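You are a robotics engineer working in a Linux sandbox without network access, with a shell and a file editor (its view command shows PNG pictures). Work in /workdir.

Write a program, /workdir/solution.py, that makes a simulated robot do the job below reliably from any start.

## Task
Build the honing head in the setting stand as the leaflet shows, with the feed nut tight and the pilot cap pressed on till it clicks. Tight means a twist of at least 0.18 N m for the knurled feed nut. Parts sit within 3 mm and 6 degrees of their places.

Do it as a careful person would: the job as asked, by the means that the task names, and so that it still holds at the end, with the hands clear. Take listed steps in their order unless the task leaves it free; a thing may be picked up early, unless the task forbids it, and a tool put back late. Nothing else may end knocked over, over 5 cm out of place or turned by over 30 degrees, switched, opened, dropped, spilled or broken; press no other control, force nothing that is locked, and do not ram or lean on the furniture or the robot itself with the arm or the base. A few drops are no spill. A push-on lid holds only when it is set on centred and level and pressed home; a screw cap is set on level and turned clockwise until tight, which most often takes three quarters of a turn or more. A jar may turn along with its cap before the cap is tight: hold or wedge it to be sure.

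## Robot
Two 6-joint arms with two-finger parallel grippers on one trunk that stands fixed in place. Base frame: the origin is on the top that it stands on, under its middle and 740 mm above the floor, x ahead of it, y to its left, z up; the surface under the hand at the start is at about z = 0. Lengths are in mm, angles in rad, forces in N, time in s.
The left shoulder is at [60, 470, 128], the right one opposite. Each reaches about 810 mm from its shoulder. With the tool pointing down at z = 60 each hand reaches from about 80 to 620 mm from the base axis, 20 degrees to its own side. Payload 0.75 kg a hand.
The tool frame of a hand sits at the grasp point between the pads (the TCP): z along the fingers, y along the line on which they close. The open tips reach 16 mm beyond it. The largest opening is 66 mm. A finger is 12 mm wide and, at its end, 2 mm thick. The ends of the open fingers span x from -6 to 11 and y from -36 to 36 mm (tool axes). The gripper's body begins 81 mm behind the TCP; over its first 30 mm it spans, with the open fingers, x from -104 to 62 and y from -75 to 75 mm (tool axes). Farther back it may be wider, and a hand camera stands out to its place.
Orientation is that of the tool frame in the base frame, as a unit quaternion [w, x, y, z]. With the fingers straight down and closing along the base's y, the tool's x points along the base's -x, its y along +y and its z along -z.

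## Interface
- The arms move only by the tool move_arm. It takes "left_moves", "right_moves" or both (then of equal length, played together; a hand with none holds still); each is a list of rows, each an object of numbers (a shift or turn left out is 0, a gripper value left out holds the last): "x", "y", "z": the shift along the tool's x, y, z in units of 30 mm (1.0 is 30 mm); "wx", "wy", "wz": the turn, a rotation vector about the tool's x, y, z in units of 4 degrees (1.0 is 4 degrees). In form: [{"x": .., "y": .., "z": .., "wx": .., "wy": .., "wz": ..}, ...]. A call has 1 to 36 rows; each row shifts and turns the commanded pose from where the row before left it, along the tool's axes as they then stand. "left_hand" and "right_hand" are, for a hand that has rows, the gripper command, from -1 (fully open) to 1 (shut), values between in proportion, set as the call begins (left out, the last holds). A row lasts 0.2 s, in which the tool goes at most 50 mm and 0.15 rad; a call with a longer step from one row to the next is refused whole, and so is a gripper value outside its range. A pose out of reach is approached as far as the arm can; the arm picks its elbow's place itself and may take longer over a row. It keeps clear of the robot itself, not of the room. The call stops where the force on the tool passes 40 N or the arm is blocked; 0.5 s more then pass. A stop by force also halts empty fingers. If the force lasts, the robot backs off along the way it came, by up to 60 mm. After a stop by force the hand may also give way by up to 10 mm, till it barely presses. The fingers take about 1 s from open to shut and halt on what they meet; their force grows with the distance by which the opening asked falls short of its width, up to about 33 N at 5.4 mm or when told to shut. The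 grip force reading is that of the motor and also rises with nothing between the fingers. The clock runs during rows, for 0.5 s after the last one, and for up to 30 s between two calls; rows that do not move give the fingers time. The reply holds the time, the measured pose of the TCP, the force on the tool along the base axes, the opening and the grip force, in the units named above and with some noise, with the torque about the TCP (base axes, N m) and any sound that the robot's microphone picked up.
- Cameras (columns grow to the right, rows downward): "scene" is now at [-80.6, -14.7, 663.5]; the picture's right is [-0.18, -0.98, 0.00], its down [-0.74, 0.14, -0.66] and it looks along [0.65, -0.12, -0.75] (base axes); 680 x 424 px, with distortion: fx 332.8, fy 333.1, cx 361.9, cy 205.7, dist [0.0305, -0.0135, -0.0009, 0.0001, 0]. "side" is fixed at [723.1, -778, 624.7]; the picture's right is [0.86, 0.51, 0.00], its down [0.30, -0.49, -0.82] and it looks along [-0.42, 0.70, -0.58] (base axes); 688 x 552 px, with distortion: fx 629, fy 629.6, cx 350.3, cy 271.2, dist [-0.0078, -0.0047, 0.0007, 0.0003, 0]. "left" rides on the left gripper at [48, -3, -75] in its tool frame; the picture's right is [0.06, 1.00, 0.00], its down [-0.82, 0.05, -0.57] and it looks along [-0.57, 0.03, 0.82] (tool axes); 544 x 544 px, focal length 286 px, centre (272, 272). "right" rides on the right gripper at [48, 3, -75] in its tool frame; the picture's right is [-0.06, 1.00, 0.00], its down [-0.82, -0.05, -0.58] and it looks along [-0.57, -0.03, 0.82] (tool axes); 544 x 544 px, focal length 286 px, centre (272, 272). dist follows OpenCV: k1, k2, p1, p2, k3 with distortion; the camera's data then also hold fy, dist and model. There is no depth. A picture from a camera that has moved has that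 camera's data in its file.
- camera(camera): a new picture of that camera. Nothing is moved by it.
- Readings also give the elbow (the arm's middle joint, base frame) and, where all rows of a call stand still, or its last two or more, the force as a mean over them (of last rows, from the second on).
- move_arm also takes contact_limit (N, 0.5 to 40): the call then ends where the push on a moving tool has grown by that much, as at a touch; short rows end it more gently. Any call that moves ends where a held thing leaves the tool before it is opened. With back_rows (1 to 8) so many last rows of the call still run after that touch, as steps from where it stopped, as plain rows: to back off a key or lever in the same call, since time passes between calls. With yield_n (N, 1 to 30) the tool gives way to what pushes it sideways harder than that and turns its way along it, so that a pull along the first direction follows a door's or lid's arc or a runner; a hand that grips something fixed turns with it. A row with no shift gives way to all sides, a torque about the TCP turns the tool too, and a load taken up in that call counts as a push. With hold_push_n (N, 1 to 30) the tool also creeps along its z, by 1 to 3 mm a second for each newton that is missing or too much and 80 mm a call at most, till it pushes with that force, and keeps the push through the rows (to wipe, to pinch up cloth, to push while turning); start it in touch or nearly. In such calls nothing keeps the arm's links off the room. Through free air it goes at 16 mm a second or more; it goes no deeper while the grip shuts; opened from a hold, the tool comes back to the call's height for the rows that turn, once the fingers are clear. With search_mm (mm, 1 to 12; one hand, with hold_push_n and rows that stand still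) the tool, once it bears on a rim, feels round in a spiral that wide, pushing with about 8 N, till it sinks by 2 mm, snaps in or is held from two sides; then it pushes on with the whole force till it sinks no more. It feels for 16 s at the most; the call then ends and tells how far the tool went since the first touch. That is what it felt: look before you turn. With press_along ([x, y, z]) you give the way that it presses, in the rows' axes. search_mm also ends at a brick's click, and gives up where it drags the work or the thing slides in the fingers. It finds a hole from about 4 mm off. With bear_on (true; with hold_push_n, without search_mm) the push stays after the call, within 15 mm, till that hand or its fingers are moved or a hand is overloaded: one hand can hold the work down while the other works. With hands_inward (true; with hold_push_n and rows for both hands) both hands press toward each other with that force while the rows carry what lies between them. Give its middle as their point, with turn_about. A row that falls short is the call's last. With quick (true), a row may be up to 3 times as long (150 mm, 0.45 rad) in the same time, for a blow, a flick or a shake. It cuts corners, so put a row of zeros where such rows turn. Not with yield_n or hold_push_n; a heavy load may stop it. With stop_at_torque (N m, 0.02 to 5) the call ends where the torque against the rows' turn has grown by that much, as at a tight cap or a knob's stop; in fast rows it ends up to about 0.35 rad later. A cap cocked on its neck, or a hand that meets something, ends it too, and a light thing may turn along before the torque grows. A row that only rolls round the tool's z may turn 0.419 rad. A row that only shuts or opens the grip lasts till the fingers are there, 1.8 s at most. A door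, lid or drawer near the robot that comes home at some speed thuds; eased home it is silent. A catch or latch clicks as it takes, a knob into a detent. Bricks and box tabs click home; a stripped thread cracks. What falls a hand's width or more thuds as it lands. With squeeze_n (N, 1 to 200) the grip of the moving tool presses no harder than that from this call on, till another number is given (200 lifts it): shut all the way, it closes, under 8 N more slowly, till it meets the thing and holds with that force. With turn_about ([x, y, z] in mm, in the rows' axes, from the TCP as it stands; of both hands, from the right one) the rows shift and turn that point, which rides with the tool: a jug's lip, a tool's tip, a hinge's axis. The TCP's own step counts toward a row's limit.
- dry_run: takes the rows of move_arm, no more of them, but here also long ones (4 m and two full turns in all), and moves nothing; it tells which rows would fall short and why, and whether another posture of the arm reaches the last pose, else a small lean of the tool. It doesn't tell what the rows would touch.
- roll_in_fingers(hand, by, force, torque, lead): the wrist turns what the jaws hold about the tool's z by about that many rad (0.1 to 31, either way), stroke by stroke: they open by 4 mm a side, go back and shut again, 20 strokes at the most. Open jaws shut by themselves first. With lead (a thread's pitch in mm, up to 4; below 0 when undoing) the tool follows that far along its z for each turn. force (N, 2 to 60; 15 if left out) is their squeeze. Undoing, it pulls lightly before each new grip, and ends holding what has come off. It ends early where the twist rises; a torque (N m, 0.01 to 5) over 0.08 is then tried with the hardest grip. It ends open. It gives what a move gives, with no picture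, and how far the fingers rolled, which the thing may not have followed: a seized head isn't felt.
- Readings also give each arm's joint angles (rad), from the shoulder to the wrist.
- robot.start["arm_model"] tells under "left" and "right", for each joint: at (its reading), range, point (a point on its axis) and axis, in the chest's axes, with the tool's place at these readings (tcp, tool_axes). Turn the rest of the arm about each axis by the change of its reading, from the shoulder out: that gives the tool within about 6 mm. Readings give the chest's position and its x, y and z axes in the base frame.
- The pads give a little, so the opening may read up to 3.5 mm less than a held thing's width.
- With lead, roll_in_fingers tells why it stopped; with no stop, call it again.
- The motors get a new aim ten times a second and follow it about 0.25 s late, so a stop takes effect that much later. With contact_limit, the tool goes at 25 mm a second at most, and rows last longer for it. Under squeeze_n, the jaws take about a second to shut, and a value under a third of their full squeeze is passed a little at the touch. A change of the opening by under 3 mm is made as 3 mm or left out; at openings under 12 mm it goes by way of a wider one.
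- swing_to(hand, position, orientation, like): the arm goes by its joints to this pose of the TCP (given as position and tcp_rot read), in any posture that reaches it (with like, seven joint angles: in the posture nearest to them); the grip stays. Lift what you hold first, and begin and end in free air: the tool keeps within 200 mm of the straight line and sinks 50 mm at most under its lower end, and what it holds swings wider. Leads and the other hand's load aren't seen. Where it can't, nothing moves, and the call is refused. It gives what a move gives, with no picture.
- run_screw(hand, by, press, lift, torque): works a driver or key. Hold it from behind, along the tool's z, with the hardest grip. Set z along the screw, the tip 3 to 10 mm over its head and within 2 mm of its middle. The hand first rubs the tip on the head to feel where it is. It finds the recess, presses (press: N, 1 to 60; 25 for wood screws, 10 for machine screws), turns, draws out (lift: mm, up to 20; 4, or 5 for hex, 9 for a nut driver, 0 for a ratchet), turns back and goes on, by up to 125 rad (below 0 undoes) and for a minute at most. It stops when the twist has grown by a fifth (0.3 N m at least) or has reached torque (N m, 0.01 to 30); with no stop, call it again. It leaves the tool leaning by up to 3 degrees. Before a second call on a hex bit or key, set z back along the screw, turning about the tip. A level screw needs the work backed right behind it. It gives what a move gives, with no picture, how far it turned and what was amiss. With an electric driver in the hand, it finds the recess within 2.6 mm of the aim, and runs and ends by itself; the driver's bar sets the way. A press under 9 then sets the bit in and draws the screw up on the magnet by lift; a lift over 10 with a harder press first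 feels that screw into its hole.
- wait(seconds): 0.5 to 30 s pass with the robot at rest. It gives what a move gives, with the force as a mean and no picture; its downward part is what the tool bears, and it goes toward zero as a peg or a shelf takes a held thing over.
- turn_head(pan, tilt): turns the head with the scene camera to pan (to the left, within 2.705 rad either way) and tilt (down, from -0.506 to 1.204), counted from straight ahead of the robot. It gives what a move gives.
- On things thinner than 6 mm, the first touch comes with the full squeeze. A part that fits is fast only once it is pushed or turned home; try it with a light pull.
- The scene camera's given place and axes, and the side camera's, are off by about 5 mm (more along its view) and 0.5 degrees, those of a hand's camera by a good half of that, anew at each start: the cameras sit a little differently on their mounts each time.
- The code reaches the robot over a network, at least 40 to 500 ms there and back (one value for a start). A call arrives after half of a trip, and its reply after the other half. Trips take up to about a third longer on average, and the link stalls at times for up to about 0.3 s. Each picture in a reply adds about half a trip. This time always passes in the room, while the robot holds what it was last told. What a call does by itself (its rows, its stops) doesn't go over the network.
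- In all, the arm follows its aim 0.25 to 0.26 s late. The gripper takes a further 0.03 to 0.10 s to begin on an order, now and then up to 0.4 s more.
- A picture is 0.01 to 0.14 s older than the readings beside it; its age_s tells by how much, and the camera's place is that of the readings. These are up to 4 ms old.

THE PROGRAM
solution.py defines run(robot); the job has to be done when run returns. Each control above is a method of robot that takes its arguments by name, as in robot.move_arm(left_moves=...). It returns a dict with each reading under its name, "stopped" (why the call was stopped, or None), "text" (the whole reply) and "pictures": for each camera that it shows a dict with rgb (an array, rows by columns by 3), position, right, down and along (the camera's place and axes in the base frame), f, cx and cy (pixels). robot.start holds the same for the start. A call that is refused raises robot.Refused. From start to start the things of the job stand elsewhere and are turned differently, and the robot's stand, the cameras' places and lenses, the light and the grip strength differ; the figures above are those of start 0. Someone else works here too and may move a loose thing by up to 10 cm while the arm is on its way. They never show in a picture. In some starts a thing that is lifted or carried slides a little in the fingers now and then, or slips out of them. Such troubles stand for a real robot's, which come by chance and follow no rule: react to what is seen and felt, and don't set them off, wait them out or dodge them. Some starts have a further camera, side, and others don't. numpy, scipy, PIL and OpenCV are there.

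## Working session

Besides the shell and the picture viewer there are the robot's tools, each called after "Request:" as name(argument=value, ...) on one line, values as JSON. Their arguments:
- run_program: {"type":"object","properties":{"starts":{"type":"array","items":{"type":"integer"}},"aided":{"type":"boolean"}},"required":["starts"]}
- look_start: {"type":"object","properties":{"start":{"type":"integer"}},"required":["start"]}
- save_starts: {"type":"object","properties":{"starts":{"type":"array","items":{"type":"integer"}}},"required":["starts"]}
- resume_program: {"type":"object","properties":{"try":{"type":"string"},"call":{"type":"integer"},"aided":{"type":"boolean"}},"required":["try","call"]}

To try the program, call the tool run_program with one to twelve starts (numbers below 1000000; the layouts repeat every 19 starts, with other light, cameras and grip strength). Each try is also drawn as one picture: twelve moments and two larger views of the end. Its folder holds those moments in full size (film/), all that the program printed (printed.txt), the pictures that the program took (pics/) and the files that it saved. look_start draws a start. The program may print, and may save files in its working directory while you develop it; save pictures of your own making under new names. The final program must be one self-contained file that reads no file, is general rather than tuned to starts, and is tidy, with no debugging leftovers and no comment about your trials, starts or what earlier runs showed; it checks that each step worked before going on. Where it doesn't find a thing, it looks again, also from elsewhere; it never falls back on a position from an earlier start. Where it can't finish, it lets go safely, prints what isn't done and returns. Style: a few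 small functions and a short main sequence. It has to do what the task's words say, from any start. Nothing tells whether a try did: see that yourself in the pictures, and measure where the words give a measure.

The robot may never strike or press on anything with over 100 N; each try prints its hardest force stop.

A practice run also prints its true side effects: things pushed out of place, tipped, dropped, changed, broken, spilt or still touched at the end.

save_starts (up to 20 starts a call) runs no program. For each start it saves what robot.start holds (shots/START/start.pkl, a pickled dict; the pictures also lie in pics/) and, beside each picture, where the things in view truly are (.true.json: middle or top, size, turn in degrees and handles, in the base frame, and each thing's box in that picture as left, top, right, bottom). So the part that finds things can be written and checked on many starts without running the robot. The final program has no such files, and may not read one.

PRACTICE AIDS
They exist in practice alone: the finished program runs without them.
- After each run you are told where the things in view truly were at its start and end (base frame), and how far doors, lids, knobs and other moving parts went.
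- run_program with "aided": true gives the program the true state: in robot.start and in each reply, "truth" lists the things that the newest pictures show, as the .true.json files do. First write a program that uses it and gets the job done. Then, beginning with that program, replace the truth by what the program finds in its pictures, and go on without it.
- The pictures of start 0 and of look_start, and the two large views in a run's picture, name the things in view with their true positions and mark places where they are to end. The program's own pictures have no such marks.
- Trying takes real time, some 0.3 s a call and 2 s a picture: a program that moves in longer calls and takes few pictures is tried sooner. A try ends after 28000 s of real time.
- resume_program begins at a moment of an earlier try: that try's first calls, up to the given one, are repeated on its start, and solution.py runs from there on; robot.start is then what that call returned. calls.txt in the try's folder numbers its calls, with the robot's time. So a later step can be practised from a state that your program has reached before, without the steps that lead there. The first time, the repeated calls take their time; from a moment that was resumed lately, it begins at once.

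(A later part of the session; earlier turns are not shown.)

```bash
cd /workdir/dev/src; cat e_calib.py f_cell.py g_plan.py
```

```text
# ---------------------------------------------------------------- calibration

class Calibration:
    """A Kalman filter over both arms' joint offsets and camera mounts and the fixtures' places."""

    ARM_DOUBT = np.r_[np.array([0.6, 0.8, 0.8, 2.5, 2.5, 2.5]) * DEG, 0.5, 0.5, 0.8, np.array([0.25, 0.25, 0.25]) * DEG]
    FIXTURE_DOUBT = np.array([12, 12, 0.5, 0.1 * DEG, 0.1 * DEG, 2 * DEG])
    POSTURE_DOUBT = 0.04 * DEG
    PICTURE_DOUBT = spread(0.5, 0.5, 0.5, 0.15, 0.15, 0.15)

    def __init__(self, arms, fixtures):
        self.arms, self.fixtures = arms, fixtures
        self.mounts = [arm.mount for arm in arms]
        self.places = [fixture.pose for fixture in fixtures]
        self.cov = np.diag(np.square(np.r_[np.tile(self.ARM_DOUBT, len(arms)), np.tile(self.FIXTURE_DOUBT, len(fixtures))]))
        self.state = np.zeros(len(self.cov))

    def arm_part(self, arm):
        return 12 * self.arms.index(arm) + np.arange(12)

    def fixture_part(self, fixture):
        return 12 * len(self.arms) + 6 * self.fixtures.index(fixture) + np.arange(6)

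    def camera(self, arm, joints, values):
        return forward(arm.side, joints + values[:6]) @ self.mounts[self.arms.index(arm)] @ twist(values[6:12])

    def place(self, view, arm):
        """Gives the view its camera's best known pose and the doubt in it."""
        part = self.arm_part(arm)
        slopes = slopes_of(lambda values: self.camera(arm, view.joints, values), self.state[part])
        view.doubt = slopes @ self.cov[np.ix_(part, part)] @ slopes.T + self.PICTURE_DOUBT
        view.pose = self.camera(arm, view.joints, self.state[part])
        view.tool = view.blockers[0].pose = view.pose @ inv(arm.mount)

    def sight(self, arm, view, fixture, others, least_score=0.42):
        """Fits the fixture in the view and learns from it. Tells whether it was seen."""
        part = np.r_[self.arm_part(arm), self.fixture_part(fixture)]
        self.cov[part[:6], part[:6]] += self.POSTURE_DOUBT ** 2

        def seen(values):
            return inv(self.camera(arm, view.joints, values)) @ self.places[self.fixtures.index(fixture)] @ twist(values[12:])

        slopes = slopes_of(seen, self.state[part])
        noise = carry_over(self.PICTURE_DOUBT, seen(self.state[part]))
        expected = slopes @ self.cov[np.ix_(part, part)] @ slopes.T + noise
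        fit = locate(view, fixture, 3 * expected, others, samples=24)
        if fit.score < least_score or fit.count < 80:
            return False
        noise = noise + np.linalg.inv(fit.info + np.linalg.inv(100 * expected))
        odd = surprise(fit.pose, fixture.pose, expected + noise)
        say("   sight", fixture.kind, float(odd))  #DBG
        if odd > 60:
            return False
        measured, state = inv(view.pose) @ fit.pose, self.state
        for _ in range(3):
            slopes = np.zeros((6, len(state)))
            slopes[:, part] = slopes_of(seen, state[part])
            gain = self.cov @ slopes.T @ np.linalg.inv(slopes @ self.cov @ slopes.T + noise * max(1, odd / 12))
            state = self.state + gain @ (untwist(inv(seen(state[part])) @ measured) + slopes @ (state - self.state))
        self.state, self.cov = state, self.cov - gain @ slopes @ self.cov
        self.cov = (self.cov + self.cov.T) / 2
        for each, mount in zip(self.arms, self.mounts):
            each.offsets, each.mount = state[self.arm_part(each)[:6]], mount @ twist(state[self.arm_part(each)[6:]])
        for each, place in zip(self.fixtures, self.places):
            each.pose = place @ twist(state[self.fixture_part(each)])
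        self.place(view, arm)
        return True


# ---------------------------------------------------------------- the work place

PARKED = np.array([0.15, -0.45, 1.7, 0, 1.75, 0.15])
UPWARD = np.array([0, -1, 0, 0, 1, 0])


def pointing(azimuth, tilt):
    """The tool's turn for fingers that point down and lean by `tilt` towards the azimuth."""
    return spin(azimuth) @ pitch(np.pi - tilt)


class Cell:
    """The arms, the things round them, and moves that keep clear of those things."""

    def __init__(self, robot):
        self.robot = robot
        self.arms = [Arm(robot, side) for side in SIDES]
        self.things = {"robot": Thing("robot", np.eye(4))}
        self.calibration, self.floor, self.retrying = None, 0, False

    def whim(self):
        """A random cost that makes a further try differ from the one that failed."""
        return 1.5 * RANDOM.random() * self.retrying

    def others(self, *things):
        """Everything that stands somewhere, but these."""
        held = [arm.hold.part for arm in self.arms if arm.hold]
        return [thing for thing in self.things.values() if thing not in things and thing not in held]

    def gap(self, arm, joints, opening, ignore=(), hold=None, within=30):
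        """How far the arm at these joints, with what it holds, keeps from everything and from its shoulder's axis."""
        elbow, wrist, tool = links(arm.side, joints + arm.offsets)
        points, radii = hand_balls(round(opening))
        points = np.vstack([apply(tool, points), np.linspace(elbow[:3, 3], wrist[:3, 3], 8)])
        radii = np.r_[radii, [42] * 8]
        if hold:
            carried = apply(tool @ hold.pose, hold.part.shape.corners)
            points, radii = np.vstack([points, carried]), np.r_[radii, np.zeros(len(carried))]
        least = min(within, (points[:, 2] - radii).min() - self.floor, norm((wrist[:3, 3] - shoulder(arm.side))[:2]) - 50)
        for thing in self.others(*ignore):
            least = thing.shape.gap(apply(inv(thing.pose), points), radii, least)
        return least

    def route_is_clear(self, arm, waypoints, margin):
        """Whether the way keeps the margin; close to its ends it may be as tight as they are."""
        def gap(joints):
            return self.gap(arm, joints, arm.opening, hold=arm.hold)

        tips = np.array([forward(arm.side, joints)[:3, 3] for joints in waypoints])
        needed = np.minimum(gap(waypoints[0]) + 0.2 * norm(tips - tips[0]), gap(waypoints[-1]) + 0.2 * norm(tips - tips[-1]))
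        return all(gap(waypoints[index]) >= min(margin, needed[index] - 1) for index in RANDOM.permutation(len(tips)))

    def travel(self, arm, goal, margin=22):
        """Takes the arm to these joint readings on a way that is clear."""
        for other in self.arms:
            if other is not arm and other.goal is not PARKED and goal is not PARKED:
                self.travel(other, PARKED)
        if goal is None:
            raise Failed("the %s arm cannot reach there" % arm.side)
        start = arm.goal
        detours = [[]] + [[start + a * UPWARD, goal + b * UPWARD]
                          for a, b in sorted(itertools.product((0, 0.15, 0.3, 0.5), repeat=2), key=sum)[1:]]
        detours += [[via + 0.3 * UPWARD + RANDOM.normal(0, 0.3, 6) for via in (start, goal)] for _ in range(60)]
        for vias in detours:
            corners = [start, *(np.clip(via, LOWEST, HIGHEST) for via in vias), goal]
            waypoints = np.vstack([start] + [arm.joint_steps(a, b) for a, b in zip(corners, corners[1:])])
            if self.route_is_clear(arm, waypoints, margin):
                say("   travel", arm.side, len(waypoints), len(vias), goal)  #DBG
                return arm.follow([*waypoints[1:], goal])
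        raise Failed("no clear way for the %s arm" % arm.side)

    def park(self):
        for arm in self.arms:
            if arm.goal is not PARKED:
                self.travel(arm, PARKED)
            if arm.adrift:
                arm.swing(PARKED)

    def look(self, arm, kinds=FIXTURES):
        """A view from the hand that also improves the calibration on these fixtures; what is seated on one goes along with it."""
        view = arm.look()
        self.calibration.place(view, arm)
        if arm.hold:
            view.blockers.append(arm.hold.part.at(view.tool @ arm.hold.pose))
        riders = [(thing, inv(thing.base.pose) @ thing.pose) for thing in self.others() if thing.base]
        for fixture in sorted((self.things[kind] for kind in kinds), key=lambda each: view.scale_at(each.middle)):
            if view.shows(fixture.middle) and view.scale_at(fixture.middle) > 0.7 and (fixture.exact or len(kinds) == 1):
                view.sighted = self.calibration.sight(arm, view, fixture, self.others(fixture))
                fixture.exact |= view.sighted
                for thing, seat in riders:
                    thing.pose = thing.base.pose @ seat
        return view

    def viewpoints(self, arm, target, distances, margin=25):
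        """Joint readings from which the hand's camera looks at the target."""
        options = itertools.product(np.arange(0, 360, 30) * DEG, np.array([-20, 0, 25, 45]) * DEG, distances)
        found = (arm.joints_for(shift(*target) @ pointing(azimuth, tilt) @ shift(10, 0, -distance), 0.1)
                 for azimuth, tilt, distance in options)
        return [joints for joints in found if joints is not None and abs(joints[3]) < 1.2 and abs(joints[5]) < 2
                and self.gap(arm, joints, FULL_OPENING, within=margin) >= margin]

    def calibrate(self, arm, kinds):
        """Looks at these fixtures one after the other, each time in a posture unlike the earlier ones."""
        used = []
        for kind in kinds:
            options = self.viewpoints(arm, self.things[kind].middle, (200, 240, 290))
            for _ in range(min(4, len(options))):
                joints = max(options, key=lambda each: min([norm((each - old) * (2, 2, 2, 1.5, 1.5, 0.7)) for old in used] + [1.6])
                             - 0.25 * np.abs(each - arm.joints).max() - 0.1 * abs(each[5])
                             - norm(forward(arm.side, each)[:3, 3] - self.things[kind].middle) / 200)
                used.append(joints)
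                self.travel(arm, joints, 28)
                if self.look(arm, [kind]).sighted:
                    break
            else:
                if kind in ("stand", "rack") and options:
                    raise Failed("the %s hand cannot make out the %s" % (arm.side, kind))


# ---------------------------------------------------------------- choosing grasps

TIP = np.array([3.0, 0, 16])
BACK_OFF = 45
FEET = {"cone": 54, "cup": 84, "spring": 104, "washer": 122, "nut": 134.5, "cap": 148}
RELEASES = {"cone": 8, "cup": 4, "spring": 6, "washer": 3, "nut": 0, "cap": 1}


def turns(step):
    return [spin(angle * DEG) for angle in range(0, 360, step)]


class Grasp:
    """The tool's pose in a part's frame, the part's width between the fingers, and how much is lost by choosing it."""

    def __init__(self, point, azimuth, tilt, depth, width, cost):
        self.tool = shift(*point) @ pointing(azimuth * DEG, tilt * DEG) @ shift(*(depth * np.eye(3)[2] - TIP))
        self.point, self.azimuth, self.width, self.cost = point, azimuth, width, cost


def upright_grasps(height, depth, width, step=15):
    """Grasps across the axis at this height, with the finger tips `depth` beyond it."""
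    return [Grasp((0, 0, height), azimuth, tilt, depth, width, abs(tilt) / 25 + (tilt < 0))
            for azimuth in range(0, 360, step) for tilt in (0, 12, 25, 40, 55, -15, -30, -45)]


def lying_grasps(point, room, width, azimuths=range(0, 360, 15)):
    """Grasps for a part that lies; no corner of the finger tips goes more than `room` below the point."""
    return [Grasp(point, azimuth, tilt, min((room - 5 * np.cos(tilt * DEG)) / np.sin(tilt * DEG), 8), width, 2 + tilt / 45)
            for azimuth in azimuths for tilt in (42, 52, 62, 74, 90)]


def stone_grasps():
    grasps = lying_grasps((2.2, 0, 43), 3.8, 7, [180]) + lying_grasps((0, 0, 40), 3.2, 11.45, [104, 256])
    for tilt in (45, 38, 52, 30, 20, 0, -30, -45, 62):
        cost = abs(tilt - 45) / 30
        grasps += [Grasp((-4.3, 0, 56), azimuth, tilt, 6, 11.8, cost) for azimuth in (0, 180)]
        grasps += [Grasp((-2.83, 0, 57.5), azimuth, tilt, 2, 5.9, cost + 1) for azimuth in (90, 270)]
    return grasps


GRASPS = {"body": upright_grasps(75, 7, 42, 90) + lying_grasps((0, 0, 64), 18, 42),
          "stone": stone_grasps(),
          "cone": upright_grasps(44, 6, 16.8) + lying_grasps((0, 0, 41), 6.2, 16.8),
          "cup": upright_grasps(9, 5, 45),
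          "spring": upright_grasps(10, 5, 16) + lying_grasps((0, 0, 10), 6, 16),
          "washer": upright_grasps(4, 2.8, 26),
          "nut": upright_grasps(8, 4.5, 32),
          "cap": upright_grasps(8, 4.5, 18) + lying_grasps((0, 0, 8), 6.5, 18)}


class Job:
    """The seats on an anchor that a part may go to, and the heights over them where it hovers, enters and is let go."""

    def __init__(self, anchor, seats, hover, entry, release):
        self.anchor, self.seats, self.hover, self.entry, self.release = anchor, seats, hover, entry, release
        self.heights = np.linspace(hover, release, 5)

    def only(self, seats):
        return Job(self.anchor, seats, self.hover, self.entry, self.release)

    def still_free(self, cell, part):
        """The job without the seats in which another part of this kind sits."""
        taken = [thing.pose[:3, 3] for thing in cell.others(part) if thing.kind == part.kind and thing.base]
        return self.only([seat for seat in self.seats if all(norm(apply(self.anchor.pose, seat[:3, 3]) - foot) > 6 for foot in taken)])


def job_for(cell, part):
    """Where the part belongs in the head."""
    stand, body, cone = (cell.things[kind] for kind in ("stand", "body", "cone"))
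    if part.kind == "body":
        return Job(stand, [shift(z=16) @ turn for turn in turns(90)], 55, 26, 0)
    if part.kind == "stone":
        return Job(body, [turn @ shift(17.6, 0, 32.5) for turn in turns(90)], 95, 53.5, 12).still_free(cell, part)
    foot = FEET[part.kind]
    axis, entry = ((inv(body.pose) @ cone.pose)[:2, 3], 12) if part.kind == "cup" else ((0, 0), 156 - foot)
    return Job(body, [shift(*axis, foot) @ turn for turn in turns(15)], 181 - foot, entry, RELEASES[part.kind])


def pockets_for(cell, part):
    """The rack's free pockets, if the part is a stone."""
    seats = [shift(0, y, POCKET_FLOOR) @ turn for y in POCKETS for turn in turns(90) if part.kind == "stone"]
    return Job(cell.things["rack"], seats, 45, 20, 1).still_free(cell, part)


def stopovers(cell, part):
    """Jobs that set the part down on its way: in a pocket, or standing or lying on a free spot of the table."""
    pockets, room = pockets_for(cell, part), 55 + 0.6 * part.shape.middle[2]
    yield from (pockets.only([seat]) for seat in pockets.seats)
    spots = [spot for spot in grid(range(150, 451, 50), range(-400, 401, 50), [0]) if all(
        thing.shape.gap(apply(inv(thing.pose), [spot + (0, 0, 5)]), np.zeros(1), room) >= room for thing in cell.others(part))]
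    ways = [turns(15)] * (part.kind != "stone")
    ways += [[resting(part.kind, yaw, 90, *rest) for rest in LYING[part.kind]] for yaw in range(0, 360, 30) if part.kind in LYING]
    for spot in sorted(spots, key=lambda spot: norm(spot - part.middle) + norm(spot - cell.things["stand"].middle) / 2)[:5:2]:
        yield from (Job(cell.things["robot"], [shift(*spot) @ pose for pose in poses], 40, 10, -1.5) for poses in ways)


def strain(joints):
    """A cost for postures that are close to a joint's limit or far from the wrist's middle."""
    room = np.minimum(joints - LOWEST, HIGHEST - joints)
    return 4 * np.maximum(0.25 - room, 0).sum() + 0.2 * abs(joints[3]) + 0.15 * abs(joints[5])


def rate(cell, arm, stages, part, ceiling, slack=0):
    """The cost of taking these (tool pose, opening) stages; infinite if one is out of reach or touches something."""
    postures = []
    for tool, _ in stages:
        postures.append(arm.joints_for(tool, 0.03 - 0.03 * slack))
        if postures[-1] is None or np.abs(postures[-1] - postures[-2:][0]).max() > 1.2:
            return np.inf
    cost, gap = max(map(strain, postures)), 12
    for joints, (_, opening) in zip(postures, stages):
        if cost + 6 / gap - 0.5 >= ceiling:
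            return np.inf
        gap = min(gap, cell.gap(arm, joints, opening, [part], within=gap) + slack)
        if gap < 0.4:
            return np.inf
    return cost + 6 / gap - 0.5


def wide_for(grasp):
    return min(grasp.width + 14, FULL_OPENING)


def pick_cost(cell, arm, part, grasp, ceiling=np.inf):
    tool = part.pose @ grasp.tool
    if tool[2, 2] > -0.3 or abs(tool[2, 1]) > 0.65:
        return np.inf
    cost = grasp.cost + 6 * abs(tool[2, 1]) + 3 * max(tool[2, 2] + 0.55, 0) + cell.whim()
    stages = [(tool @ shift(z=-back), wide_for(grasp)) for back in (0, 15, 30, BACK_OFF)] + [(shift(z=50) @ tool, grasp.width)]
    return cost + rate(cell, arm, stages, part, ceiling - cost) if cost < ceiling else np.inf


def best_seat(cell, arm, part, grasp_tool, width, job, slack=0):
    """The cost of the cheapest of the job's seats for a part that is held like this, and that seat."""
    best = (np.inf, None)
    for seat in job.seats:
        tools = [shift(z=height) @ job.anchor.pose @ seat @ grasp_tool for height in job.heights]
        stages = [(tool, width) for tool in tools] + [(tools[-1] @ shift(z=-back), width + 5) for back in (0, 15, BACK_OFF)]
        best = min(best, (rate(cell, arm, stages, part, best[0], slack), seat), key=first)
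    return best


def best_grasp(cell, part, job):
    """The cost, the arm and the grasp that serve best both to pick the part up and to take it to a seat."""
    best, seat_costs = (np.inf, None, None), {}
    for grasp, arm in itertools.product(sorted(GRASPS[part.kind], key=lambda each: each.cost), cell.arms):
        cost = pick_cost(cell, arm, part, grasp, best[0])
        if cost < best[0]:
            alike = (arm, grasp.azimuth % SYMMETRY[part.kind], *grasp.tool[2].round(3))
            if alike not in seat_costs:
                seat_costs[alike] = best_seat(cell, arm, part, grasp.tool, grasp.width, job)[0]
            best = min(best, (cost + seat_costs[alike], arm, grasp), key=first)
    return best


def relay(cell, part, job):
    """The stopover that serves best for a part that cannot be taken straight to its seat."""
    def cost(stop):
        there, pose = best_grasp(cell, part, stop)[0], part.pose
        if there < np.inf:
            part.pose = stop.anchor.pose @ stop.seats[0]
            onward = best_grasp(cell, part, job)[0]
            there += onward if onward < np.inf else best_grasp(cell, part, pockets_for(cell, part))[0] + 30
            part.pose = pose
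        return there + 10 * (stop.anchor.kind != "rack")

    best = (np.inf, None)
    for stop in stopovers(cell, part):
        if best[0] > 10 + 8 * (part.kind != "stone") or stop.anchor.kind == "rack":
            best = min(best, (cost(stop), stop), key=first)
    if best[1] is None:
        raise Failed("no grasp fits it")
    return best[1]


def next_move(cell, parts, job):
    """The part to move next and its job; stones are shared out so that as many slots as can be are in direct reach."""
    shares = [job.only([seat]) for seat in job.seats] if parts[0].kind == "stone" else [job]
    costs = np.array([[min(best_grasp(cell, part, share)[0], 100) for share in shares] for part in parts])
    row, column = min(zip(*linear_sum_assignment(costs)), key=lambda pair: costs[pair])
    return parts[row], shares[column] if costs[row, column] < 100 else relay(cell, parts[row], job)
```

```bash
cd /workdir/dev/src; cat h0_colour.py h_find.py
```

```text
# ---------------------------------------------------------------- spotting things by their colours

HUES = {"stand": (180, 25, 0.1), "spring": (121, 25, 0.15), "washer": (-73, 8, 0.15), "cone": (-56, 9, 0.15),
        "cap": (-33, 11, 0.35), "stone": (-27, 15, 0.1)}
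TABLE = Thing("table", np.eye(4), Shape(1).box(-70, 660, -600, 600, -1, 0, ""))


def ramp(values, low, high):
    return np.clip((values - low) / (high - low), 0, 1)


def evidence_for(view, kind, others):
    """How much each pixel looks like a thing of this kind (0 to 1), apart from what the other things explain."""
    on_table = view.silhouette([TABLE])
    bare = on_table * (1 - cv2.dilate(view.silhouette(others + view.blockers), np.ones((3, 3))))
    logs = np.log(cv2.GaussianBlur(np.maximum(view.image, 0), (0, 0), 0.6) + 4)
    table = logs[::4, ::4][bare[::4, ::4] > 0]
    if len(table) < 10:
        return np.zeros(bare.shape, np.float32)
    red, green, blue = cv2.split(logs - np.median(table[table[:, 1] >= np.percentile(table[:, 1], 90) - 0.5], 0))
    tint = red - green + 0.03 + 1j * (blue - green - 0.06)
    unexplained = on_table * (1 - view.silhouette([thing for thing in others + view.blockers if thing.kind not in FIXTURES]))
    neutral = ramp(np.abs(tint), 0.35, 0.2)
    black = neutral * ramp(green, -0.6, -1.1) * bare
    if kind not in HUES:
        return black if kind == "cup" else bare * neutral * np.clip(ramp(blue - red, 0.04, 0.17) + ramp(green, -0.2, -0.6), 0, 1)
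    hue, width, least = HUES[kind]
    coloured = np.exp(-0.5 * (np.angle(tint * np.exp(-1j * hue * DEG)) / (width * DEG)) ** 2) * ramp(np.abs(tint), least, 2 * least)
    return np.maximum(coloured * unexplained, black if kind == "stone" else 0).astype(np.float32)


def contrast(view, thing, evidence, within, edges=1.5):
    """Slides the thing by up to `within` mm to where it suits the evidence and the edges best. Returns the score and the thing."""
    scale = view.scale_at(thing.middle)
    if not view.shows(thing.middle, 0):
        return 0, thing
    corners, reach, rim = view.project(thing.shape.corners, thing.pose), min(round(within * scale), MARGIN), round(1 + 4 * scale)
    corner = np.floor(corners.min(0)) - rim
    size = np.clip(corners.max(0) + rim + 2 - corner, 1, 700).astype(int)
    inside = view.silhouette([thing], corner, size).astype(np.float32)
    ring = cv2.dilate(inside, np.ones((2 * rim + 1,) * 2)) - inside
    window = cv2.warpAffine(evidence, np.c_[np.eye(2), reach - corner], size + 2 * reach)
    scores = cv2.matchTemplate(window, inside / max(inside.sum(), 1) - ring / max(ring.sum(), 1), cv2.TM_CCORR)
    points, normals = view.visible(thing, [])
    if len(points) > 12:
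        step = len(points) // 100 + 1
        scores += edges * view.votes(view.project(points[::step], thing.pose), normals[::step], reach)
    _, score, _, offset = cv2.minMaxLoc(scores)
    middle = view.point_at(view.project(thing.middle) + offset - reach, thing.middle[2])
    return score, thing.at(shift(*middle - thing.middle) @ thing.pose)


def set_at(view, pixel, thing):
    """The thing, slid sideways to where its middle is seen at the pixel."""
    return thing.at(shift(*view.point_at(pixel, thing.middle[2]) - thing.middle) @ thing.pose)


def spot(view, kind, evidence, count=6):
    """Where on the table things of this kind may be, as (score, thing), the likeliest first."""
    width = np.prod(np.ptp(SHAPES[kind].corners, axis=0)[:2]) ** 0.5 / 3
    blur = width * view.scale_at(view.point_at(view.centre, 0))
    blobs = cv2.GaussianBlur(evidence, (0, 0), blur) - cv2.GaussianBlur(evidence, (0, 0), 2.5 * blur)
    peaks = np.argwhere((blobs > 0.02) & (blobs == cv2.dilate(blobs, np.ones((int(3 * blur) | 1,) * 2))))[:, ::-1]
    things = [Thing(kind, pose) for pose in upright_poses(kind) + lying_poses(kind)[:24]]
    found = [max((contrast(view, set_at(view, pixel, thing), evidence, 2 * width + 5) for thing in things), key=first)
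             for pixel in sorted(peaks, key=lambda pixel: -blobs[pixel[1], pixel[0]])[:count]]
    return sorted(found, key=first, reverse=True)


# ---------------------------------------------------------------- measuring how a part rests

LEAST_SCORE = {"body": 0.3, "stone": 0.35, "cone": 0.28, "cup": 0.3, "spring": 0.2, "washer": 0.28, "nut": 0.22, "cap": 0.3}
CONVINCING = 0.75


class Stance:
    """A guess at how a part rests, with its doubt (sideways, height, tilt, yaw, roll) and a handicap for rarer ways."""

    def __init__(self, thing, doubt, handicap=0.0, job=None, seat=None):
        self.thing, self.cov, self.handicap, self.job, self.seat = thing, doubt_about(thing, *doubt), handicap, job, seat

    def fit(self, views, evidences, others):
        """Fits the guess to one view after the other and rates it."""
        thing, cov, edges, colours = self.thing, self.cov, [], []
        for view, evidence in zip(views, evidences):
            doubt = doubt_in(view, thing.pose)
            fit = locate(view, thing, cov + doubt, others, samples=8)
            edges.append(fit.score)
            colours.append(contrast(view, thing.at(fit.pose), evidence, 0, 0)[0])
            gain = cov @ np.linalg.inv(cov + doubt)
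            thing = thing.at(thing.pose @ twist(gain @ untwist(inv(thing.pose) @ fit.pose)))
            cov = cov - gain @ (cov + doubt - np.linalg.inv(np.linalg.inv(cov + doubt) + fit.info)) @ gain.T
        self.thing, self.seen = thing, np.mean(edges) > LEAST_SCORE[thing.kind] and np.mean(colours) > 0.1
        self.score = np.mean(edges) + 0.3 * np.mean(colours) - self.handicap
        self.detail = np.r_[edges, colours]  #DBG
        if not self.job:
            self.score -= 0.04 * np.clip(abs(rest_gap(thing, others)) - 1, 0, 6)
        return self

    @property
    def seated(self):
        return self.job and self.thing.pose[2, 3] < self.seat[2, 3] + 3 and self.thing.pose[2, 2] > np.cos(6 * DEG)


def doubt_about(thing, sideways, height, tilt, yaw, roll):
    """The covariance of a thing's pose from doubts about its middle, in mm and degrees."""
    cov = carry_over(spread(sideways, sideways, height, tilt, tilt, yaw), shift(*-thing.middle) @ thing.pose)
    return cov + spread(0, 0, 0, 0, 0, 0 if thing.kind in ROUND else roll)


def rest_gap(thing, others):
    """How far the thing floats over everything else, or sinks into it."""
    points = apply(thing.pose, thing.shape.points)
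    return min([points[:, 2].min()] + [other.shape.gap(apply(inv(other.pose), points), np.zeros(len(points)))
                                       for other in others if other.exact])


def tops_near(cell, point, reach):
    """The heights of the table and of the fixtures' flat tops near the point."""
    return {0} | {hull[:, 2].max() for kind in FIXTURES for hull in SHAPES[kind].hulls if np.ptp(hull, axis=0)[:2].min() > 14
                  and (np.abs(apply(inv(cell.things[kind].pose), point) - hull.mean(0)) - np.ptp(hull, axis=0) / 2)[:2].max() < reach}


def seat_stances(part, job, seats):
    """The part sitting in one of these seats of the job, or stuck on its way down to it."""
    for seat in (job.anchor.pose @ seat for seat in seats):
        lean = 1.5 if part.kind == "stone" else 0.05
        yield Stance(part.at(seat), (0.7, 0.3, lean, 0.01, 2.5), 0, job, seat)
        for height in np.arange(7, job.entry, 12):
            yield Stance(part.at(shift(z=height) @ seat), (1.5, 4, 8 if part.kind in ROUND else 2, 0.01, 2.5), 0.07, job, seat)


def free_stances(cell, part, views, evidences):
    """The part standing, lying or leaning near where it is thought to be: the likeliest guesses for each in turn."""
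    tops, pixel = tops_near(cell, part.middle, 25 + part.shape.middle[2] / 2), views[0].project(part.middle)
    for poses, doubt, handicap in ((upright_poses, (2.5, 0.2, 0.05, 0.01, 6), 0), (lying_poses, (3, 0.2, 0.5, 7, 6), 0.04),
                                   (leaning_poses, (4, 4, 9, 9, 12), 0.08))[:2 + (len(tops) > 1)]:
        guesses = (set_at(views[0], pixel, part.at(shift(z=top) @ pose)) for top in tops for pose in poses(part.kind))
        slid = [contrast(views[0], guess, evidences[0], 32) for guess in guesses]
        rated = [(score + contrast(views[1], thing, evidences[1], 5)[0], thing) for score, thing in slid]
        yield [Stance(thing, doubt, handicap) for _, thing in sorted(rated, key=first, reverse=True)[:4]]


def measure(cell, part, views, seated, freely=True):
    """Takes over the stance that suits the views best: one of the seated ones, or a free one. Tells whether any does."""
    others, fitted = cell.others(part), []
    evidences = [evidence_for(view, part.kind, others) for view in views]
    for stances in itertools.chain([seated], free_stances(cell, part, views, evidences) if freely else []):
        fitted += [stance for stance in stances if stance.fit(views, evidences, others).seen]
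        say_stances(part, stances)  #DBG
        if any(stance.score > CONVINCING for stance in fitted):
            break
    if fitted:
        best = max(fitted, key=lambda stance: stance.score)
        part.pose, part.exact = best.thing.pose, True
        part.base = (best.job.anchor.base or best.job.anchor) if best.seated else None
        say("measured", part.kind, float(best.score), part.middle, part.pose[:3, 2], part.base and part.base.kind); truth(part.kind)  #DBG
    return bool(fitted)


def seen_share(cell, thing, eye):
    """How much of the thing nothing else hides from the eye."""
    points = apply(thing.pose, (thing.shape.corners + thing.shape.middle)[::3] / 2)
    hidden = [other.shape.hides(apply(inv(other.pose), points), apply(inv(other.pose), eye), 0) for other in cell.others(thing)]
    return 1 - np.any(hidden, 0).mean()


def look_at(cell, thing, earlier=(), distance=95):
    """A view of the thing from above, from a direction unlike those of the earlier views."""
    def cost(option):
        arm, joints = option
        eye = (forward(arm.side, joints + arm.offsets) @ arm.mount)[:3, 3]
        ray, *old_rays = ((each - thing.middle) / norm(each - thing.middle) for each in [eye] + [view.pose[:3, 3] for view in earlier])
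        effort = strain(joints) + 0.3 * np.abs(joints - arm.joints).max() + norm(thing.middle - shoulder(arm.side)) / 600
        return (effort + norm(eye - thing.middle) / 150 + 6 * sum(max(0.55 - norm(ray - old), 0) for old in old_rays)
                + 2 * abs(ray[2] - 0.85) - 4 * seen_share(cell, thing, eye) + cell.whim())

    distances = distance + 0.75 * thing.shape.middle[2] + np.array([0, 40, 90])
    options = [(arm, joints) for arm in cell.arms for joints in cell.viewpoints(arm, thing.middle, distances)]
    if options:
        arm, joints = min(options, key=cost)
        cell.travel(arm, joints, 28)
        return cell.look(arm)
    return None


def examine(cell, part):
    """Measures from two sides how and where the part rests, and its neighbours too. Tells whether it is there."""
    def seated(thing):
        return [stance for job in (job_for(cell, thing), pockets_for(cell, thing))
                for stance in seat_stances(thing, job, job.seats[:None if thing.kind == "stone" else 1])
                if norm((stance.thing.middle - thing.middle)[:2]) < 30]

    views = [look_at(cell, part)]
    views.append(views[0] and look_at(cell, part, views))
    if not all(views) or not measure(cell, part, views, seated(part)):
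        return False
    for thing in cell.others(part):
        if thing.kind in LEAST_SCORE and not thing.exact and norm((thing.middle - part.middle)[:2]) < 125:
            measure(cell, thing, views, seated(thing) if thing.kind == "stone" else [])
    return True


# ---------------------------------------------------------------- searching the table

HEAD_TURNS = ((-0.1, 0.97), (-0.5, 1.15), (0.3, 1.1))
NOWHERE = shift(z=5000)
LOOSE = ("cap", "spring", "cone", "washer", "cup", "body", "nut")


def head_view(cell, pan, tilt):
    """A picture from the head's camera with the arms out of the way, set right by the stand once that is known."""
    cell.park()
    cell.robot.turn_head(pan=pan, tilt=tilt)
    picture = cell.robot.camera(camera="scene")["pictures"]["scene"]
    view, stand = View(picture), cell.things.get("stand")
    keep_picture(view, picture, "scene")  #DBG
    if stand and stand.exact:
        fit = locate(view, stand, 2 * doubt_in(view, stand.pose), cell.others(stand))
        if fit.score > 0.3:
            view.pose = stand.pose @ inv(fit.pose) @ view.pose
    return view


def find_fixtures(cell, view):
    """Starts the list of things anew with the leaflet, the fixtures and the stones in the rack's pockets."""
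    things = cell.things = {"robot": cell.things["robot"]}
    guesses = [shift(*place) for place in grid(range(400, 721, 80), range(-300, 301, 150), [0])]
    fit = locate(view, Thing("leaflet", guesses[0]), spread(35, 70, 1, 0.3, 0.3, 7), cell.others(), guesses, samples=6)
    if fit.score < 0.3:
        raise Failed("the leaflet is not in sight")
    things["leaflet"] = Thing("leaflet", level(fit.pose))
    for kind in FIXTURES:
        found = spot(view, kind, evidence_for(view, kind, cell.others()))
        if not found:
            raise Failed("the %s is not in sight" % kind)
        thing = found[0][1]
        things[kind] = thing.at(level(locate(view, thing, spread(4, 4, 0.1, 0.1, 0.1, 5), cell.others()).pose))
        for y in POCKETS if kind == "rack" else ():
            stone = things["stone %d" % y] = Thing("stone", things[kind].pose @ shift(0, y, POCKET_FLOOR))
            stone.base = things[kind]
    things.update({kind: Thing(kind, NOWHERE) for kind in LOOSE})


def survey(cell, view):
    """Notes where the view shows the loose things, unless it agrees with what is known."""
    leaflet = cell.things["leaflet"]
    fit = locate(view, leaflet, spread(30, 30, 1, 0.3, 0.3, 5), cell.others(leaflet))
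    if fit.score > 0.4:
        leaflet.pose = level(fit.pose)
    for part in cell.others():
        if part.kind in LEAST_SCORE and not part.base and seen_share(cell, part, view.pose[:3, 3]) > 0.6:
            evidence = evidence_for(view, part.kind, cell.others(part))
            for score, thing in spot(view, part.kind, evidence)[:1]:
                if score > max(contrast(view, part, evidence, 8)[0] + 0.2, 0.5) and norm(thing.middle - part.middle) > 25 * part.exact:
                    part.pose, part.exact = thing.pose, False
                    say("spotted", part.kind, float(score), part.middle); truth(part.kind)  #DBG


def overviews(cell, near):
    """Views of the table from the head, then of one patch after the other from a hand, the nearest first."""
    for turn in HEAD_TURNS:
        yield head_view(cell, *turn)
    for patch in sorted(grid((90, 270, 450), range(-480, 400, 170), [0]), key=lambda patch: norm(patch - near)):
        yield look_at(cell, Thing("cup", shift(*patch)), distance=190)


def leads(cell, part):
    """Poses at which the part may be: where it was last seen, then whatever looks like it in the overviews."""
    tried = [part.middle]
    if part.pose is not NOWHERE:
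        yield part.pose
    for view in filter(None, overviews(cell, tried[0])):
        for score, thing in spot(view, part.kind, evidence_for(view, part.kind, cell.others(part)))[:3]:
            if score > 0.6 and norm(np.array(tried) - thing.middle).min() > 25:
                tried.append(thing.middle)
                yield thing.pose


def find(cell, part):
    """Looks for the part until a hand's camera has measured it. The hands stay high while the tall body may be anywhere."""
    cell.floor = 160 * (part.kind == "body")
    if not part.base:
        survey(cell, head_view(cell, *HEAD_TURNS[0]))
    for pose in leads(cell, part):
        part.pose, part.exact = pose, False
        if examine(cell, part):
            cell.floor = 0
            return
        part.base = None
    part.pose = NOWHERE
    raise Failed("it is nowhere to be seen")
```

```bash
cd /workdir/dev/src; cat i_steps.py j_main.py; cd ..; cat dbg.py u3.py env.py
```

```text
# ---------------------------------------------------------------- handling parts

SNUG = spread(0.8, 0.5, 0.8, 0.7, 0.9, 0.7)
SLIPPED = spread(4, 1, 4, 2, 7, 2)
BODY_PLAY = spread(0.4, 0.4, 0.2, 0.15, 0.15, 1.5)
NUDGES = ((0, 0), (0, 0), (1, 0), (-1, 0), (0, 1), (0, -1), (0, 0))


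class Hold:
    """A part in the fingers: its pose in the tool as gripped and as last measured, and the opening it was gripped at."""

    def __init__(self, arm, part, grasp):
        """The pads centre the part, and turn a stone until its faces lie flat on them."""
        askew = ((grasp.azimuth + 45) % 90 - 45) * DEG * (part.kind == "stone")
        pose = inv(arm.pose) @ part.pose @ spin(askew)
        self.gripped = self.pose = shift(y=-apply(pose, grasp.point)[1]) @ pose
        self.part, self.width = part, arm.opening
        self.roll_doubt = spread(0, 0, 0, 0, 0, 2.5 * (part.kind == "body" and part.pose[2, 2] < 0.9))


def check_hold(cell, arm, view):
    """Measures where the held part sits in the fingers; it may have slid."""
    hold = arm.hold
    if abs(arm.opening - hold.width) > 3:
        raise Failed("it has left the fingers")
    view.blockers.pop()
    snug, slipped = (locate(view, hold.part.at(view.tool @ hold.gripped),
                            carry_over(doubt, shift(*-TIP) @ hold.gripped) + hold.roll_doubt, cell.others(), samples=samples)
                     for doubt, samples in ((SNUG, 6), (SLIPPED, 16)))
    if slipped.score > max(snug.score + 0.06, LEAST_SCORE[hold.part.kind]):
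        hold.gripped = hold.pose = inv(view.tool) @ slipped.pose
        say("   SLIPPED")  #DBG
    elif snug.score > LEAST_SCORE[hold.part.kind]:
        hold.pose = inv(view.tool) @ snug.pose
    view.blockers.append(hold.part.at(view.tool @ hold.pose))


def confirm(cell, arm, part, grasp):
    """Measures the part once more from where the hand is about to take it."""
    view = cell.look(arm)
    tilt = 1.5 if part.base or part.pose[2, 2] < 0.999 else 0.1
    fit = locate(view, part, doubt_about(part, 2, 0.7, tilt, tilt, 2) + doubt_in(view, part.pose), cell.others(part))
    colour = contrast(view, part.at(fit.pose), evidence_for(view, part.kind, cell.others(part)), 0, 0)[0]
    say("   confirm", float(fit.score), float(colour)); truth(part.kind)  #DBG
    if fit.score < LEAST_SCORE[part.kind] or colour < 0.05 or norm(apply(fit.pose - part.pose + np.eye(4), grasp.point) - grasp.point) > 7:
        part.exact, part.base = False, None
        raise Failed("it is not where it was seen")
    part.pose = fit.pose


def pick(cell, arm, part, grasp):
    """Takes the part and lifts it clear."""
    arm.grip(wide_for(grasp))
    cell.travel(arm, arm.joints_for(part.pose @ grasp.tool @ shift(z=-BACK_OFF)))
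    confirm(cell, arm, part, grasp)
    part.base, part.exact = None, False
    tool = shift(z=cell.whim() - cell.whim()) @ part.pose @ grasp.tool
    arm.glide(tool @ shift(z=-24), TIP, 12)
    arm.glide(tool @ shift(z=-13), TIP, 10, 1.3)
    arm.glide(tool, TIP, 7, 1.0)
    arm.grip(0)
    if abs(arm.opening + 1 - grasp.width) > 2.5:
        raise Failed("the fingers did not close on it")
    arm.hold = Hold(arm, part, grasp)
    arm.line(shift(z=12) @ arm.pose, 6)
    arm.line(shift(z=40) @ arm.target, 14)
    check_hold(cell, arm, cell.look(arm, ()))
    rise_clear(cell, arm)
    stamp(part.kind, "picked"); truth(part.kind)  #DBG


def observe(cell, arm, job):
    """Measures the held part and the job's anchor in one picture. Returns the anchor's pose."""
    anchor = job.anchor
    view = cell.look(arm, FIXTURES if anchor.kind == "robot" else [(anchor.base or anchor).kind])
    check_hold(cell, arm, view)
    if anchor.kind == "body" and arm.hold.part.kind == "stone":
        fit = locate(view, anchor, BODY_PLAY + doubt_in(view, anchor.pose), cell.others(anchor))
        if fit.score > 0.35 and fit.count > 100:
            anchor.pose = anchor.pose @ spin(untwist(inv(anchor.pose) @ fit.pose)[5])
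            return fit.pose
    return anchor.pose


def lower(arm, seat, job):
    """Lets the held part down towards the seat step by step. Tells whether it got to where it is let go."""
    def height():
        return (arm.pose @ arm.hold.pose)[2, 3] - seat[2, 3]

    goal = job.entry + 7
    while height() > job.release + 1 and height() - goal < 7.5:
        if height() > job.entry - 3:
            goal -= 4
            arm.glide(shift(z=goal) @ seat @ inv(arm.hold.pose), arm.hold.pose[:3, 3], 4)
        else:
            goal -= np.clip(height() - job.release - 1, 3, 9)
            arm.line(shift(z=goal) @ seat @ inv(arm.hold.pose), 3)
        say("   lower", float(goal), float(height()), (arm.pose @ arm.hold.pose - seat)[:2, 3], arm.reply[arm.side + "_ft_force"])  #DBG
    return height() < max(job.release, 0) + 3.5


def insert(cell, arm, job):
    """Carries the held part over the best of the job's seats and lets it down. Returns that seat."""
    hold = arm.hold
    seat = best_seat(cell, arm, hold.part, inv(hold.pose), hold.width, job, slack=1.5)[1]
    if seat is None:
        raise Failed("it cannot be set in as it is held")
    cell.travel(arm, arm.joints_for(shift(z=job.hover) @ job.anchor.pose @ seat @ inv(hold.pose), -0.03))
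    for nudge in NUDGES:
        for height, tolerance in ((job.entry + 15, np.inf), (job.entry + 7, 0.7)):
            place = shift(*nudge) @ observe(cell, arm, job) @ seat
            arm.glide(shift(z=height) @ place @ inv(hold.pose), hold.pose[:3, 3], 8, tolerance)
        truth(hold.part.kind)  #DBG
        if lower(arm, place, job):
            return seat
        stamp("BLOCKED"); cell.look(arm, ()); truth(hold.part.kind)  #DBG
        arm.line(shift(z=job.entry + 20) @ place @ inv(hold.pose), 8)
    raise Failed("it does not go in")


def rise_clear(cell, arm):
    """Lifts the hand straight up until there is room round it."""
    rise = 0
    while (rise < 130 and cell.gap(arm, arm.joints_for(shift(z=rise) @ arm.target, -1), arm.opening, hold=arm.hold) < 15
           and arm.joints_for(shift(z=rise + 10) @ arm.target, -0.03) is not None):
        rise += 10
    if rise:
        arm.line(shift(z=rise) @ arm.target, 15)


def set_down(cell, arm, job):
    """Sets the held part in one of the job's seats, draws the hand back and checks that the part sits there."""
    seat = insert(cell, arm, job)
    part, width, arm.hold = arm.hold.part, arm.hold.width, None
    part.pose = job.anchor.pose @ seat
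    arm.line(arm.pose)
    arm.grip(width + (6 if part.kind == "stone" else 10))
    arm.line(arm.target @ shift(z=-BACK_OFF), 12)
    rise_clear(cell, arm)
    if job.anchor.kind != "robot":
        views = [cell.look(arm, [(job.anchor.base or job.anchor).kind])]
        measure(cell, part, views, list(seat_stances(part, job, [seat])), freely=False)
        part.exact = bool(part.base)


def free_hands(cell):
    """After a mishap: notes what has fallen, sets down what is still held and lifts the hands clear."""
    for arm in cell.arms:
        if arm.hold:
            part = arm.hold.part
            arm.grip(0)
            part.pose = level(shift(*apply(arm.pose @ arm.hold.pose, part.shape.middle)))
            if abs(arm.opening - arm.hold.width) > 3:
                arm.hold = None
        if not arm.hold and arm.opening < FULL_OPENING - 3:
            arm.grip(arm.opening + 10)
        rise_clear(cell, arm)
        if arm.hold:
            for stop in stopovers(cell, part):
                if best_seat(cell, arm, part, inv(arm.hold.pose), arm.hold.width, stop, slack=1.5)[0] < 8 - 4 * cell.whim():
                    return set_down(cell, arm, stop)
            raise Failed("there is no place to set it down")


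def install(cell, kind):
    """Takes a part of this kind a step nearer to its place in the head. Tells whether it is there."""
    stand = cell.things["stand"]
    parts = [thing for thing in cell.others() if thing.kind == kind and thing.base is not stand]
    for part in parts:
        if not (part.exact and part.base):
            find(cell, part)
        if part.base is stand:
            return True
    parts = [part for part in parts if not part.base] or parts
    part, job = next_move(cell, parts, job_for(cell, parts[0]))
    cost, arm, grasp = best_grasp(cell, part, job)
    say("grasp", part.kind, arm.side, float(cost), (part.pose @ grasp.tool)[:3, 2], grasp.width, "to", job.anchor.kind)  #DBG
    pick(cell, arm, part, grasp)
    set_down(cell, arm, job)
    return part.base is stand


# ---------------------------------------------------------------- working from above

NUT_SEAT, THREAD_PITCH = 128, 1.05


def hand_over_head(cell, part, height, opening):
    """Brings the better hand, pointing straight down, until its finger tips are 12 mm over this height on the part."""
    def cost(option):
        arm, tool = option
        stages = [(tool @ spin(angle) @ shift(z=-back), opening) for back, angle in ((0, 0), (0, 1), (25, 1), (50, 0))]
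        return rate(cell, arm, stages, part, np.inf, 3) + cell.whim()

    axis = part.pose @ shift(z=height + TIP[2])
    arm, tool = min(((arm, axis @ turn @ pointing(0, 0)) for arm in cell.arms for turn in turns(15)), key=cost)
    arm.grip(opening)
    cell.travel(arm, arm.joints_for(tool @ shift(z=-50)))
    cell.look(arm, ["stand"])
    arm.glide(shift(*apply(part.pose, (0, 0, height + TIP[2] + 12)) - tool[:3, 3]) @ tool, TIP, 12)
    return arm


def aim_tips(arm, point, aside, step, tolerance):
    """Shifts the hand until this point lies between its finger tips, `aside` from the tool's axis."""
    tips = (aside, 0, TIP[2])
    arm.glide(shift(*point - apply(arm.target, tips)) @ arm.target, tips, step, tolerance)


def tighten(cell):
    """Screws the nut down in strokes of the wrist until the twist rises, then twists it as hard as the fingers can."""
    body, nut = cell.things["body"], cell.things["nut"]
    arm = hand_over_head(cell, nut, 4, 46)
    sign, tight_before = joint_signs(arm.side)[5], False

    def take(last_joint, aside):
        arm.roll(last_joint - sign * arm.goal[5])
        aim_tips(arm, apply(nut.pose, (0, 0, 4)), aside, 6, 0.8)
        arm.grip(0)
        if abs(arm.opening - 31) > 2.5:
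            raise Failed("the fingers did not close on the nut")

    def leave():
        arm.grip(46)
        arm.line(shift(z=10) @ arm.target)

    for _ in range(14):
        take(-2.6, 1)
        arm.line(shift(z=-2) @ arm.target)
        start, stopped = arm.joints[5], arm.roll(5.2, stop_at_torque=0.16)
        height = (inv(body.pose) @ nut.pose)[2, 3] - sign * (arm.joints[5] - start) * THREAD_PITCH / (2 * np.pi)
        nut.pose = body.pose @ shift(z=max(height, NUT_SEAT))
        leave()
        if stopped:
            take(0, 3)
            tight = arm.roll(0.4, 0.05, stop_at_torque=0.19)
            arm.roll(0.25, 0.08)
            leave()
            say("tight", tight, float(height))  #DBG
            if tight and (tight_before or height < NUT_SEAT + 1):
                nut.pose = body.pose @ shift(z=NUT_SEAT)
                arm.line(shift(z=35) @ arm.target, 12)
                cell.look(arm, ()); truth("nut")  #DBG
                return True
            tight_before = tight
    raise Failed("the nut does not get tight")


def press_cap(cell):
    """Pushes the cap down with the finger tips until it clicks."""
    cap = cell.things["cap"]
    if not any("snap" in arm.heard for arm in cell.arms):
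        arm = hand_over_head(cell, cap, 18, 3)
        aim_tips(arm, apply(cap.pose, (0, 0, 23)), 4, 6, 0.7)
        start = arm.target
        while "snap" not in arm.heard and arm.push < 30 and start[2, 3] - arm.target[2, 3] < 50 and start[2, 3] - arm.pose[2, 3] < 13:
            arm.line(shift(z=-3) @ arm.target)
            say("   press", float(start[2, 3] - arm.pose[2, 3]), arm.reply[arm.side + "_ft_force"], (arm.pose - start)[:2, 3])  #DBG
        arm.line(shift(z=35) @ start, 8)
        cell.look(arm, ()); truth("cap")  #DBG
        if "snap" not in arm.heard:
            raise Failed("it has not clicked")
    return True


# ---------------------------------------------------------------- the job

def prepare(cell):
    """Finds everything on the table and calibrates the hands' cameras and the arms."""
    for arm in cell.arms:
        arm.grip(FULL_OPENING)
        arm.swing(PARKED)
        arm.calibrate_camera()
    view = head_view(cell, *HEAD_TURNS[0] + RANDOM.normal(0, 0.1, 2) * cell.retrying)
    find_fixtures(cell, view)
    survey(cell, view)
    cell.calibration, cell.floor = Calibration(cell.arms, [cell.things[kind] for kind in FIXTURES]), 160
    left, right = cell.arms
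    cell.calibrate(right, ["stand", "stand", "strip", "stand"])
    cell.calibrate(left, ["stand", "rack", "holder", "rack"])
    return cell.things["stand"].exact and cell.things["rack"].exact


def persist(cell, name, step):
    """Repeats the step until it has worked. Tells whether it has."""
    cell.retrying = False
    for _ in range(10):
        try:
            if cell.retrying:
                free_hands(cell)
            if step(cell):
                checkpoint(cell, name)  #DBG
                return True
            checkpoint(cell, "again")  #DBG
        except Failed as trouble:
            print("%s: %s" % (name, trouble))
            cell.retrying = True
            stamp("TROUBLE", trouble); checkpoint(cell, "trouble")  #DBG
    return False


def withdraw(cell):
    cell.park()
    return True


def setting(kind):
    return "setting in the " + kind, functools.partial(install, kind=kind)


STEPS = [("finding the things", prepare), setting("body"), *[setting("stone")] * 4, setting("cone"), setting("cup"),
         setting("spring"), setting("washer"), setting("nut"), ("tightening the nut", tighten), setting("cap"),
         ("pressing the cap on", press_cap)]


def run(robot):
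    robot = Spy(robot)  #DBG
    cell = Cell(robot)
    undone = list(itertools.dropwhile(lambda step: persist(cell, *step), STEPS))
    if undone:
        persist(cell, "letting go", lambda cell: free_hands(cell) or True)
    persist(cell, "withdrawing", withdraw)
    print("not done: " + ", ".join(name for name, _ in undone) if undone else "done")

import pickle, time, os
np.set_printoptions(precision=2, suppress=True, linewidth=170)
DBG = dict(out=None, n=0, robot=None, live=False, time=0)
def say(*a):
    if DBG['live']: print(*['%.2f' % x if isinstance(x, float) else x for x in a], file=DBG['out'], flush=True)
    elif DBG.get('echo'): print(*['%.2f' % x if isinstance(x, float) else x for x in a])
def dump(x):
    if DBG['live']:
        with open('fits.pkl', 'ab') as f: pickle.dump(x, f)
def keep_picture(view, picture, cam):
    DBG['n'] += 1; view.id = DBG['n']
    if DBG['live']:
        meta = {k: v for k, v in picture.items() if k != 'rgb'}
        dump(('pic', view.id, cam, meta, cv2.imencode('.png', picture['rgb'])[1], view.pose, getattr(view, 'joints', None), getattr(view, 'tool', None), DBG['robot'].opening(cam)))
def pack(t): return (t.kind, t.pose)
def record(view, thing, cov, others, guesses, fit):
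    dump(('fit', getattr(view, 'id', 0), pack(thing), cov, [pack(o) for o in others], guesses, fit.pose, fit.info, fit.score, fit.count, view.pose))
    d = untwist(inv(thing.pose) @ fit.pose)
    say('   fit', '#%d' % getattr(view, 'id', 0), thing.kind, float(fit.score), fit.count, d[:3], d[3:] / DEG)
class Spy:
    STD = ('time', 'left_', 'right_', 'chest', 'head', 'left joints', 'right joints', 'stops so far')
    def __init__(s, robot):
        s.r = robot; s.start = robot.start; s.Refused = robot.Refused; s.last = robot.start; s.n = 0
        DBG.update(out=open('log.txt', 'w'), live=True, robot=s)
    def opening(s, cam): return s.last.get(cam + '_opening')
    def __getattr__(s, name):
        def call(**kw):
            r = getattr(s.r, name)(**kw); s.n += 1
            if 'left_position' in r:
                s.last = r
                dump(('call', s.n, name, kw, {k: v for k, v in r.items() if k not in ('pictures', 'truth')}))
                x = ' | '.join(l for l in r['text'].split('\n') if not l.startswith(s.STD))
                if x: say('   >>', s.n, name, x[:400])
            if r.get('truth'):
                s.truth = r['truth']
                if name == 'camera': dump(('true', DBG['n'] + 1, r['truth']))
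            return r
        return call
def stamp(*a):
    r = DBG['robot']
    if r: say('==', *a, '| call', r.n, 't', r.last['time'], 'cpu', time.process_time(), 'MB', __import__('resource').getrusage(0).ru_maxrss // 1024)
def checkpoint(cell, name):
    r = DBG['robot']
    if not r: return
    stamp(name)
    key = {id(t): k for k, t in cell.things.items()}
    state = dict(things={k: (t.kind, t.pose, t.base and key[id(t.base)], t.exact) for k, t in cell.things.items()},
                 arms=[{k: v for k, v in a.__dict__.items() if k not in ('hold', 'reply', 'robot')} for a in cell.arms],
                 hold=[a.hold and (key[id(a.hold.part)], {k: v for k, v in a.hold.__dict__.items() if k != 'part'}) for a in cell.arms],
                 cal=cell.calibration and {k: v for k, v in cell.calibration.__dict__.items() if k not in ('arms', 'fixtures')}, call=r.n, last={k: v for k, v in r.last.items() if k != 'pictures'},
                 extra={k: v for k, v in cell.__dict__.items() if k not in ('robot', 'arms', 'things', 'calibration')})
    pickle.dump(state, open('cp_%03d_%s.pkl' % (r.n, name.split()[-1]), 'wb'))
def restore(robot, path):
    s = pickle.load(open(path, 'rb')); robot.start = robot.last = s['last']; robot.n = s['call']; cell = Cell(robot)
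    cell.things = {k: Thing(*v[:2]) for k, v in s['things'].items()}; cell.__dict__.update(s['extra'])
    for k, v in s['things'].items(): cell.things[k].base, cell.things[k].exact = v[2] and cell.things[v[2]], v[3]
    for a, d, h in zip(cell.arms, s['arms'], s['hold']):
        a.__dict__.update(d)
        if np.allclose(a.goal, PARKED): a.goal = PARKED
        if h: a.hold = Hold.__new__(Hold); a.hold.__dict__.update(h[1]); a.hold.part = cell.things[h[0]]
    cell.calibration = Calibration(cell.arms, [cell.things[k] for k in FIXTURES]); cell.calibration.__dict__.update(s['cal'])
    return cell
def say_stances(part, stances):
    for s in sorted(stances, key=lambda s: -s.score)[:3]:
        say('   stance', part.kind, 'seat' if s.job else 'free', float(s.handicap), float(s.score), s.detail, s.thing.middle, s.thing.pose[:3, 2], '%.0f' % (np.arctan2(s.thing.pose[1, 0], s.thing.pose[0, 0]) / DEG))
def truth(name):
    r = DBG['robot']
    if r and hasattr(r, 'truth'): say('   TRUTH', name, [(t['centre'], t['yaw'], t['tilt']) for t in r.truth if name in t['name']])
from s1 import *
from s4 import lf_pose
from q10 import offline_cell
for r,v,tr in scenes():
    t0=time.process_time(); cell=offline_cell(0)
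    find_fixtures(cell,v); t1=time.process_time(); survey(cell,v); T=cell.things
    off=(T['stand'].middle-true_of(tr,'stand'))[:2]
    s='%-6s off%4d%4d'%(r,*off)
    for k in ('rack','strip','holder'):
        s+='|%s%3d%3d%3d'%(k[:2],*((T[k].middle-true_of(tr,k))[:2]-off),np.arctan2(T[k].pose[1,0],T[k].pose[0,0])/DEG)
    for k in LOOSE:
        s+='|%s%4.0f%s'%(k[:3],norm((T[k].middle-true_of(tr,k))[:2]-off),'L' if T[k].pose[2,2]<0.5 else ' ')
    print(s,'%.1f %.1f'%(t1-t0,time.process_time()-t1))
import build
exec(compile(build.source(),'sol','exec'))
```

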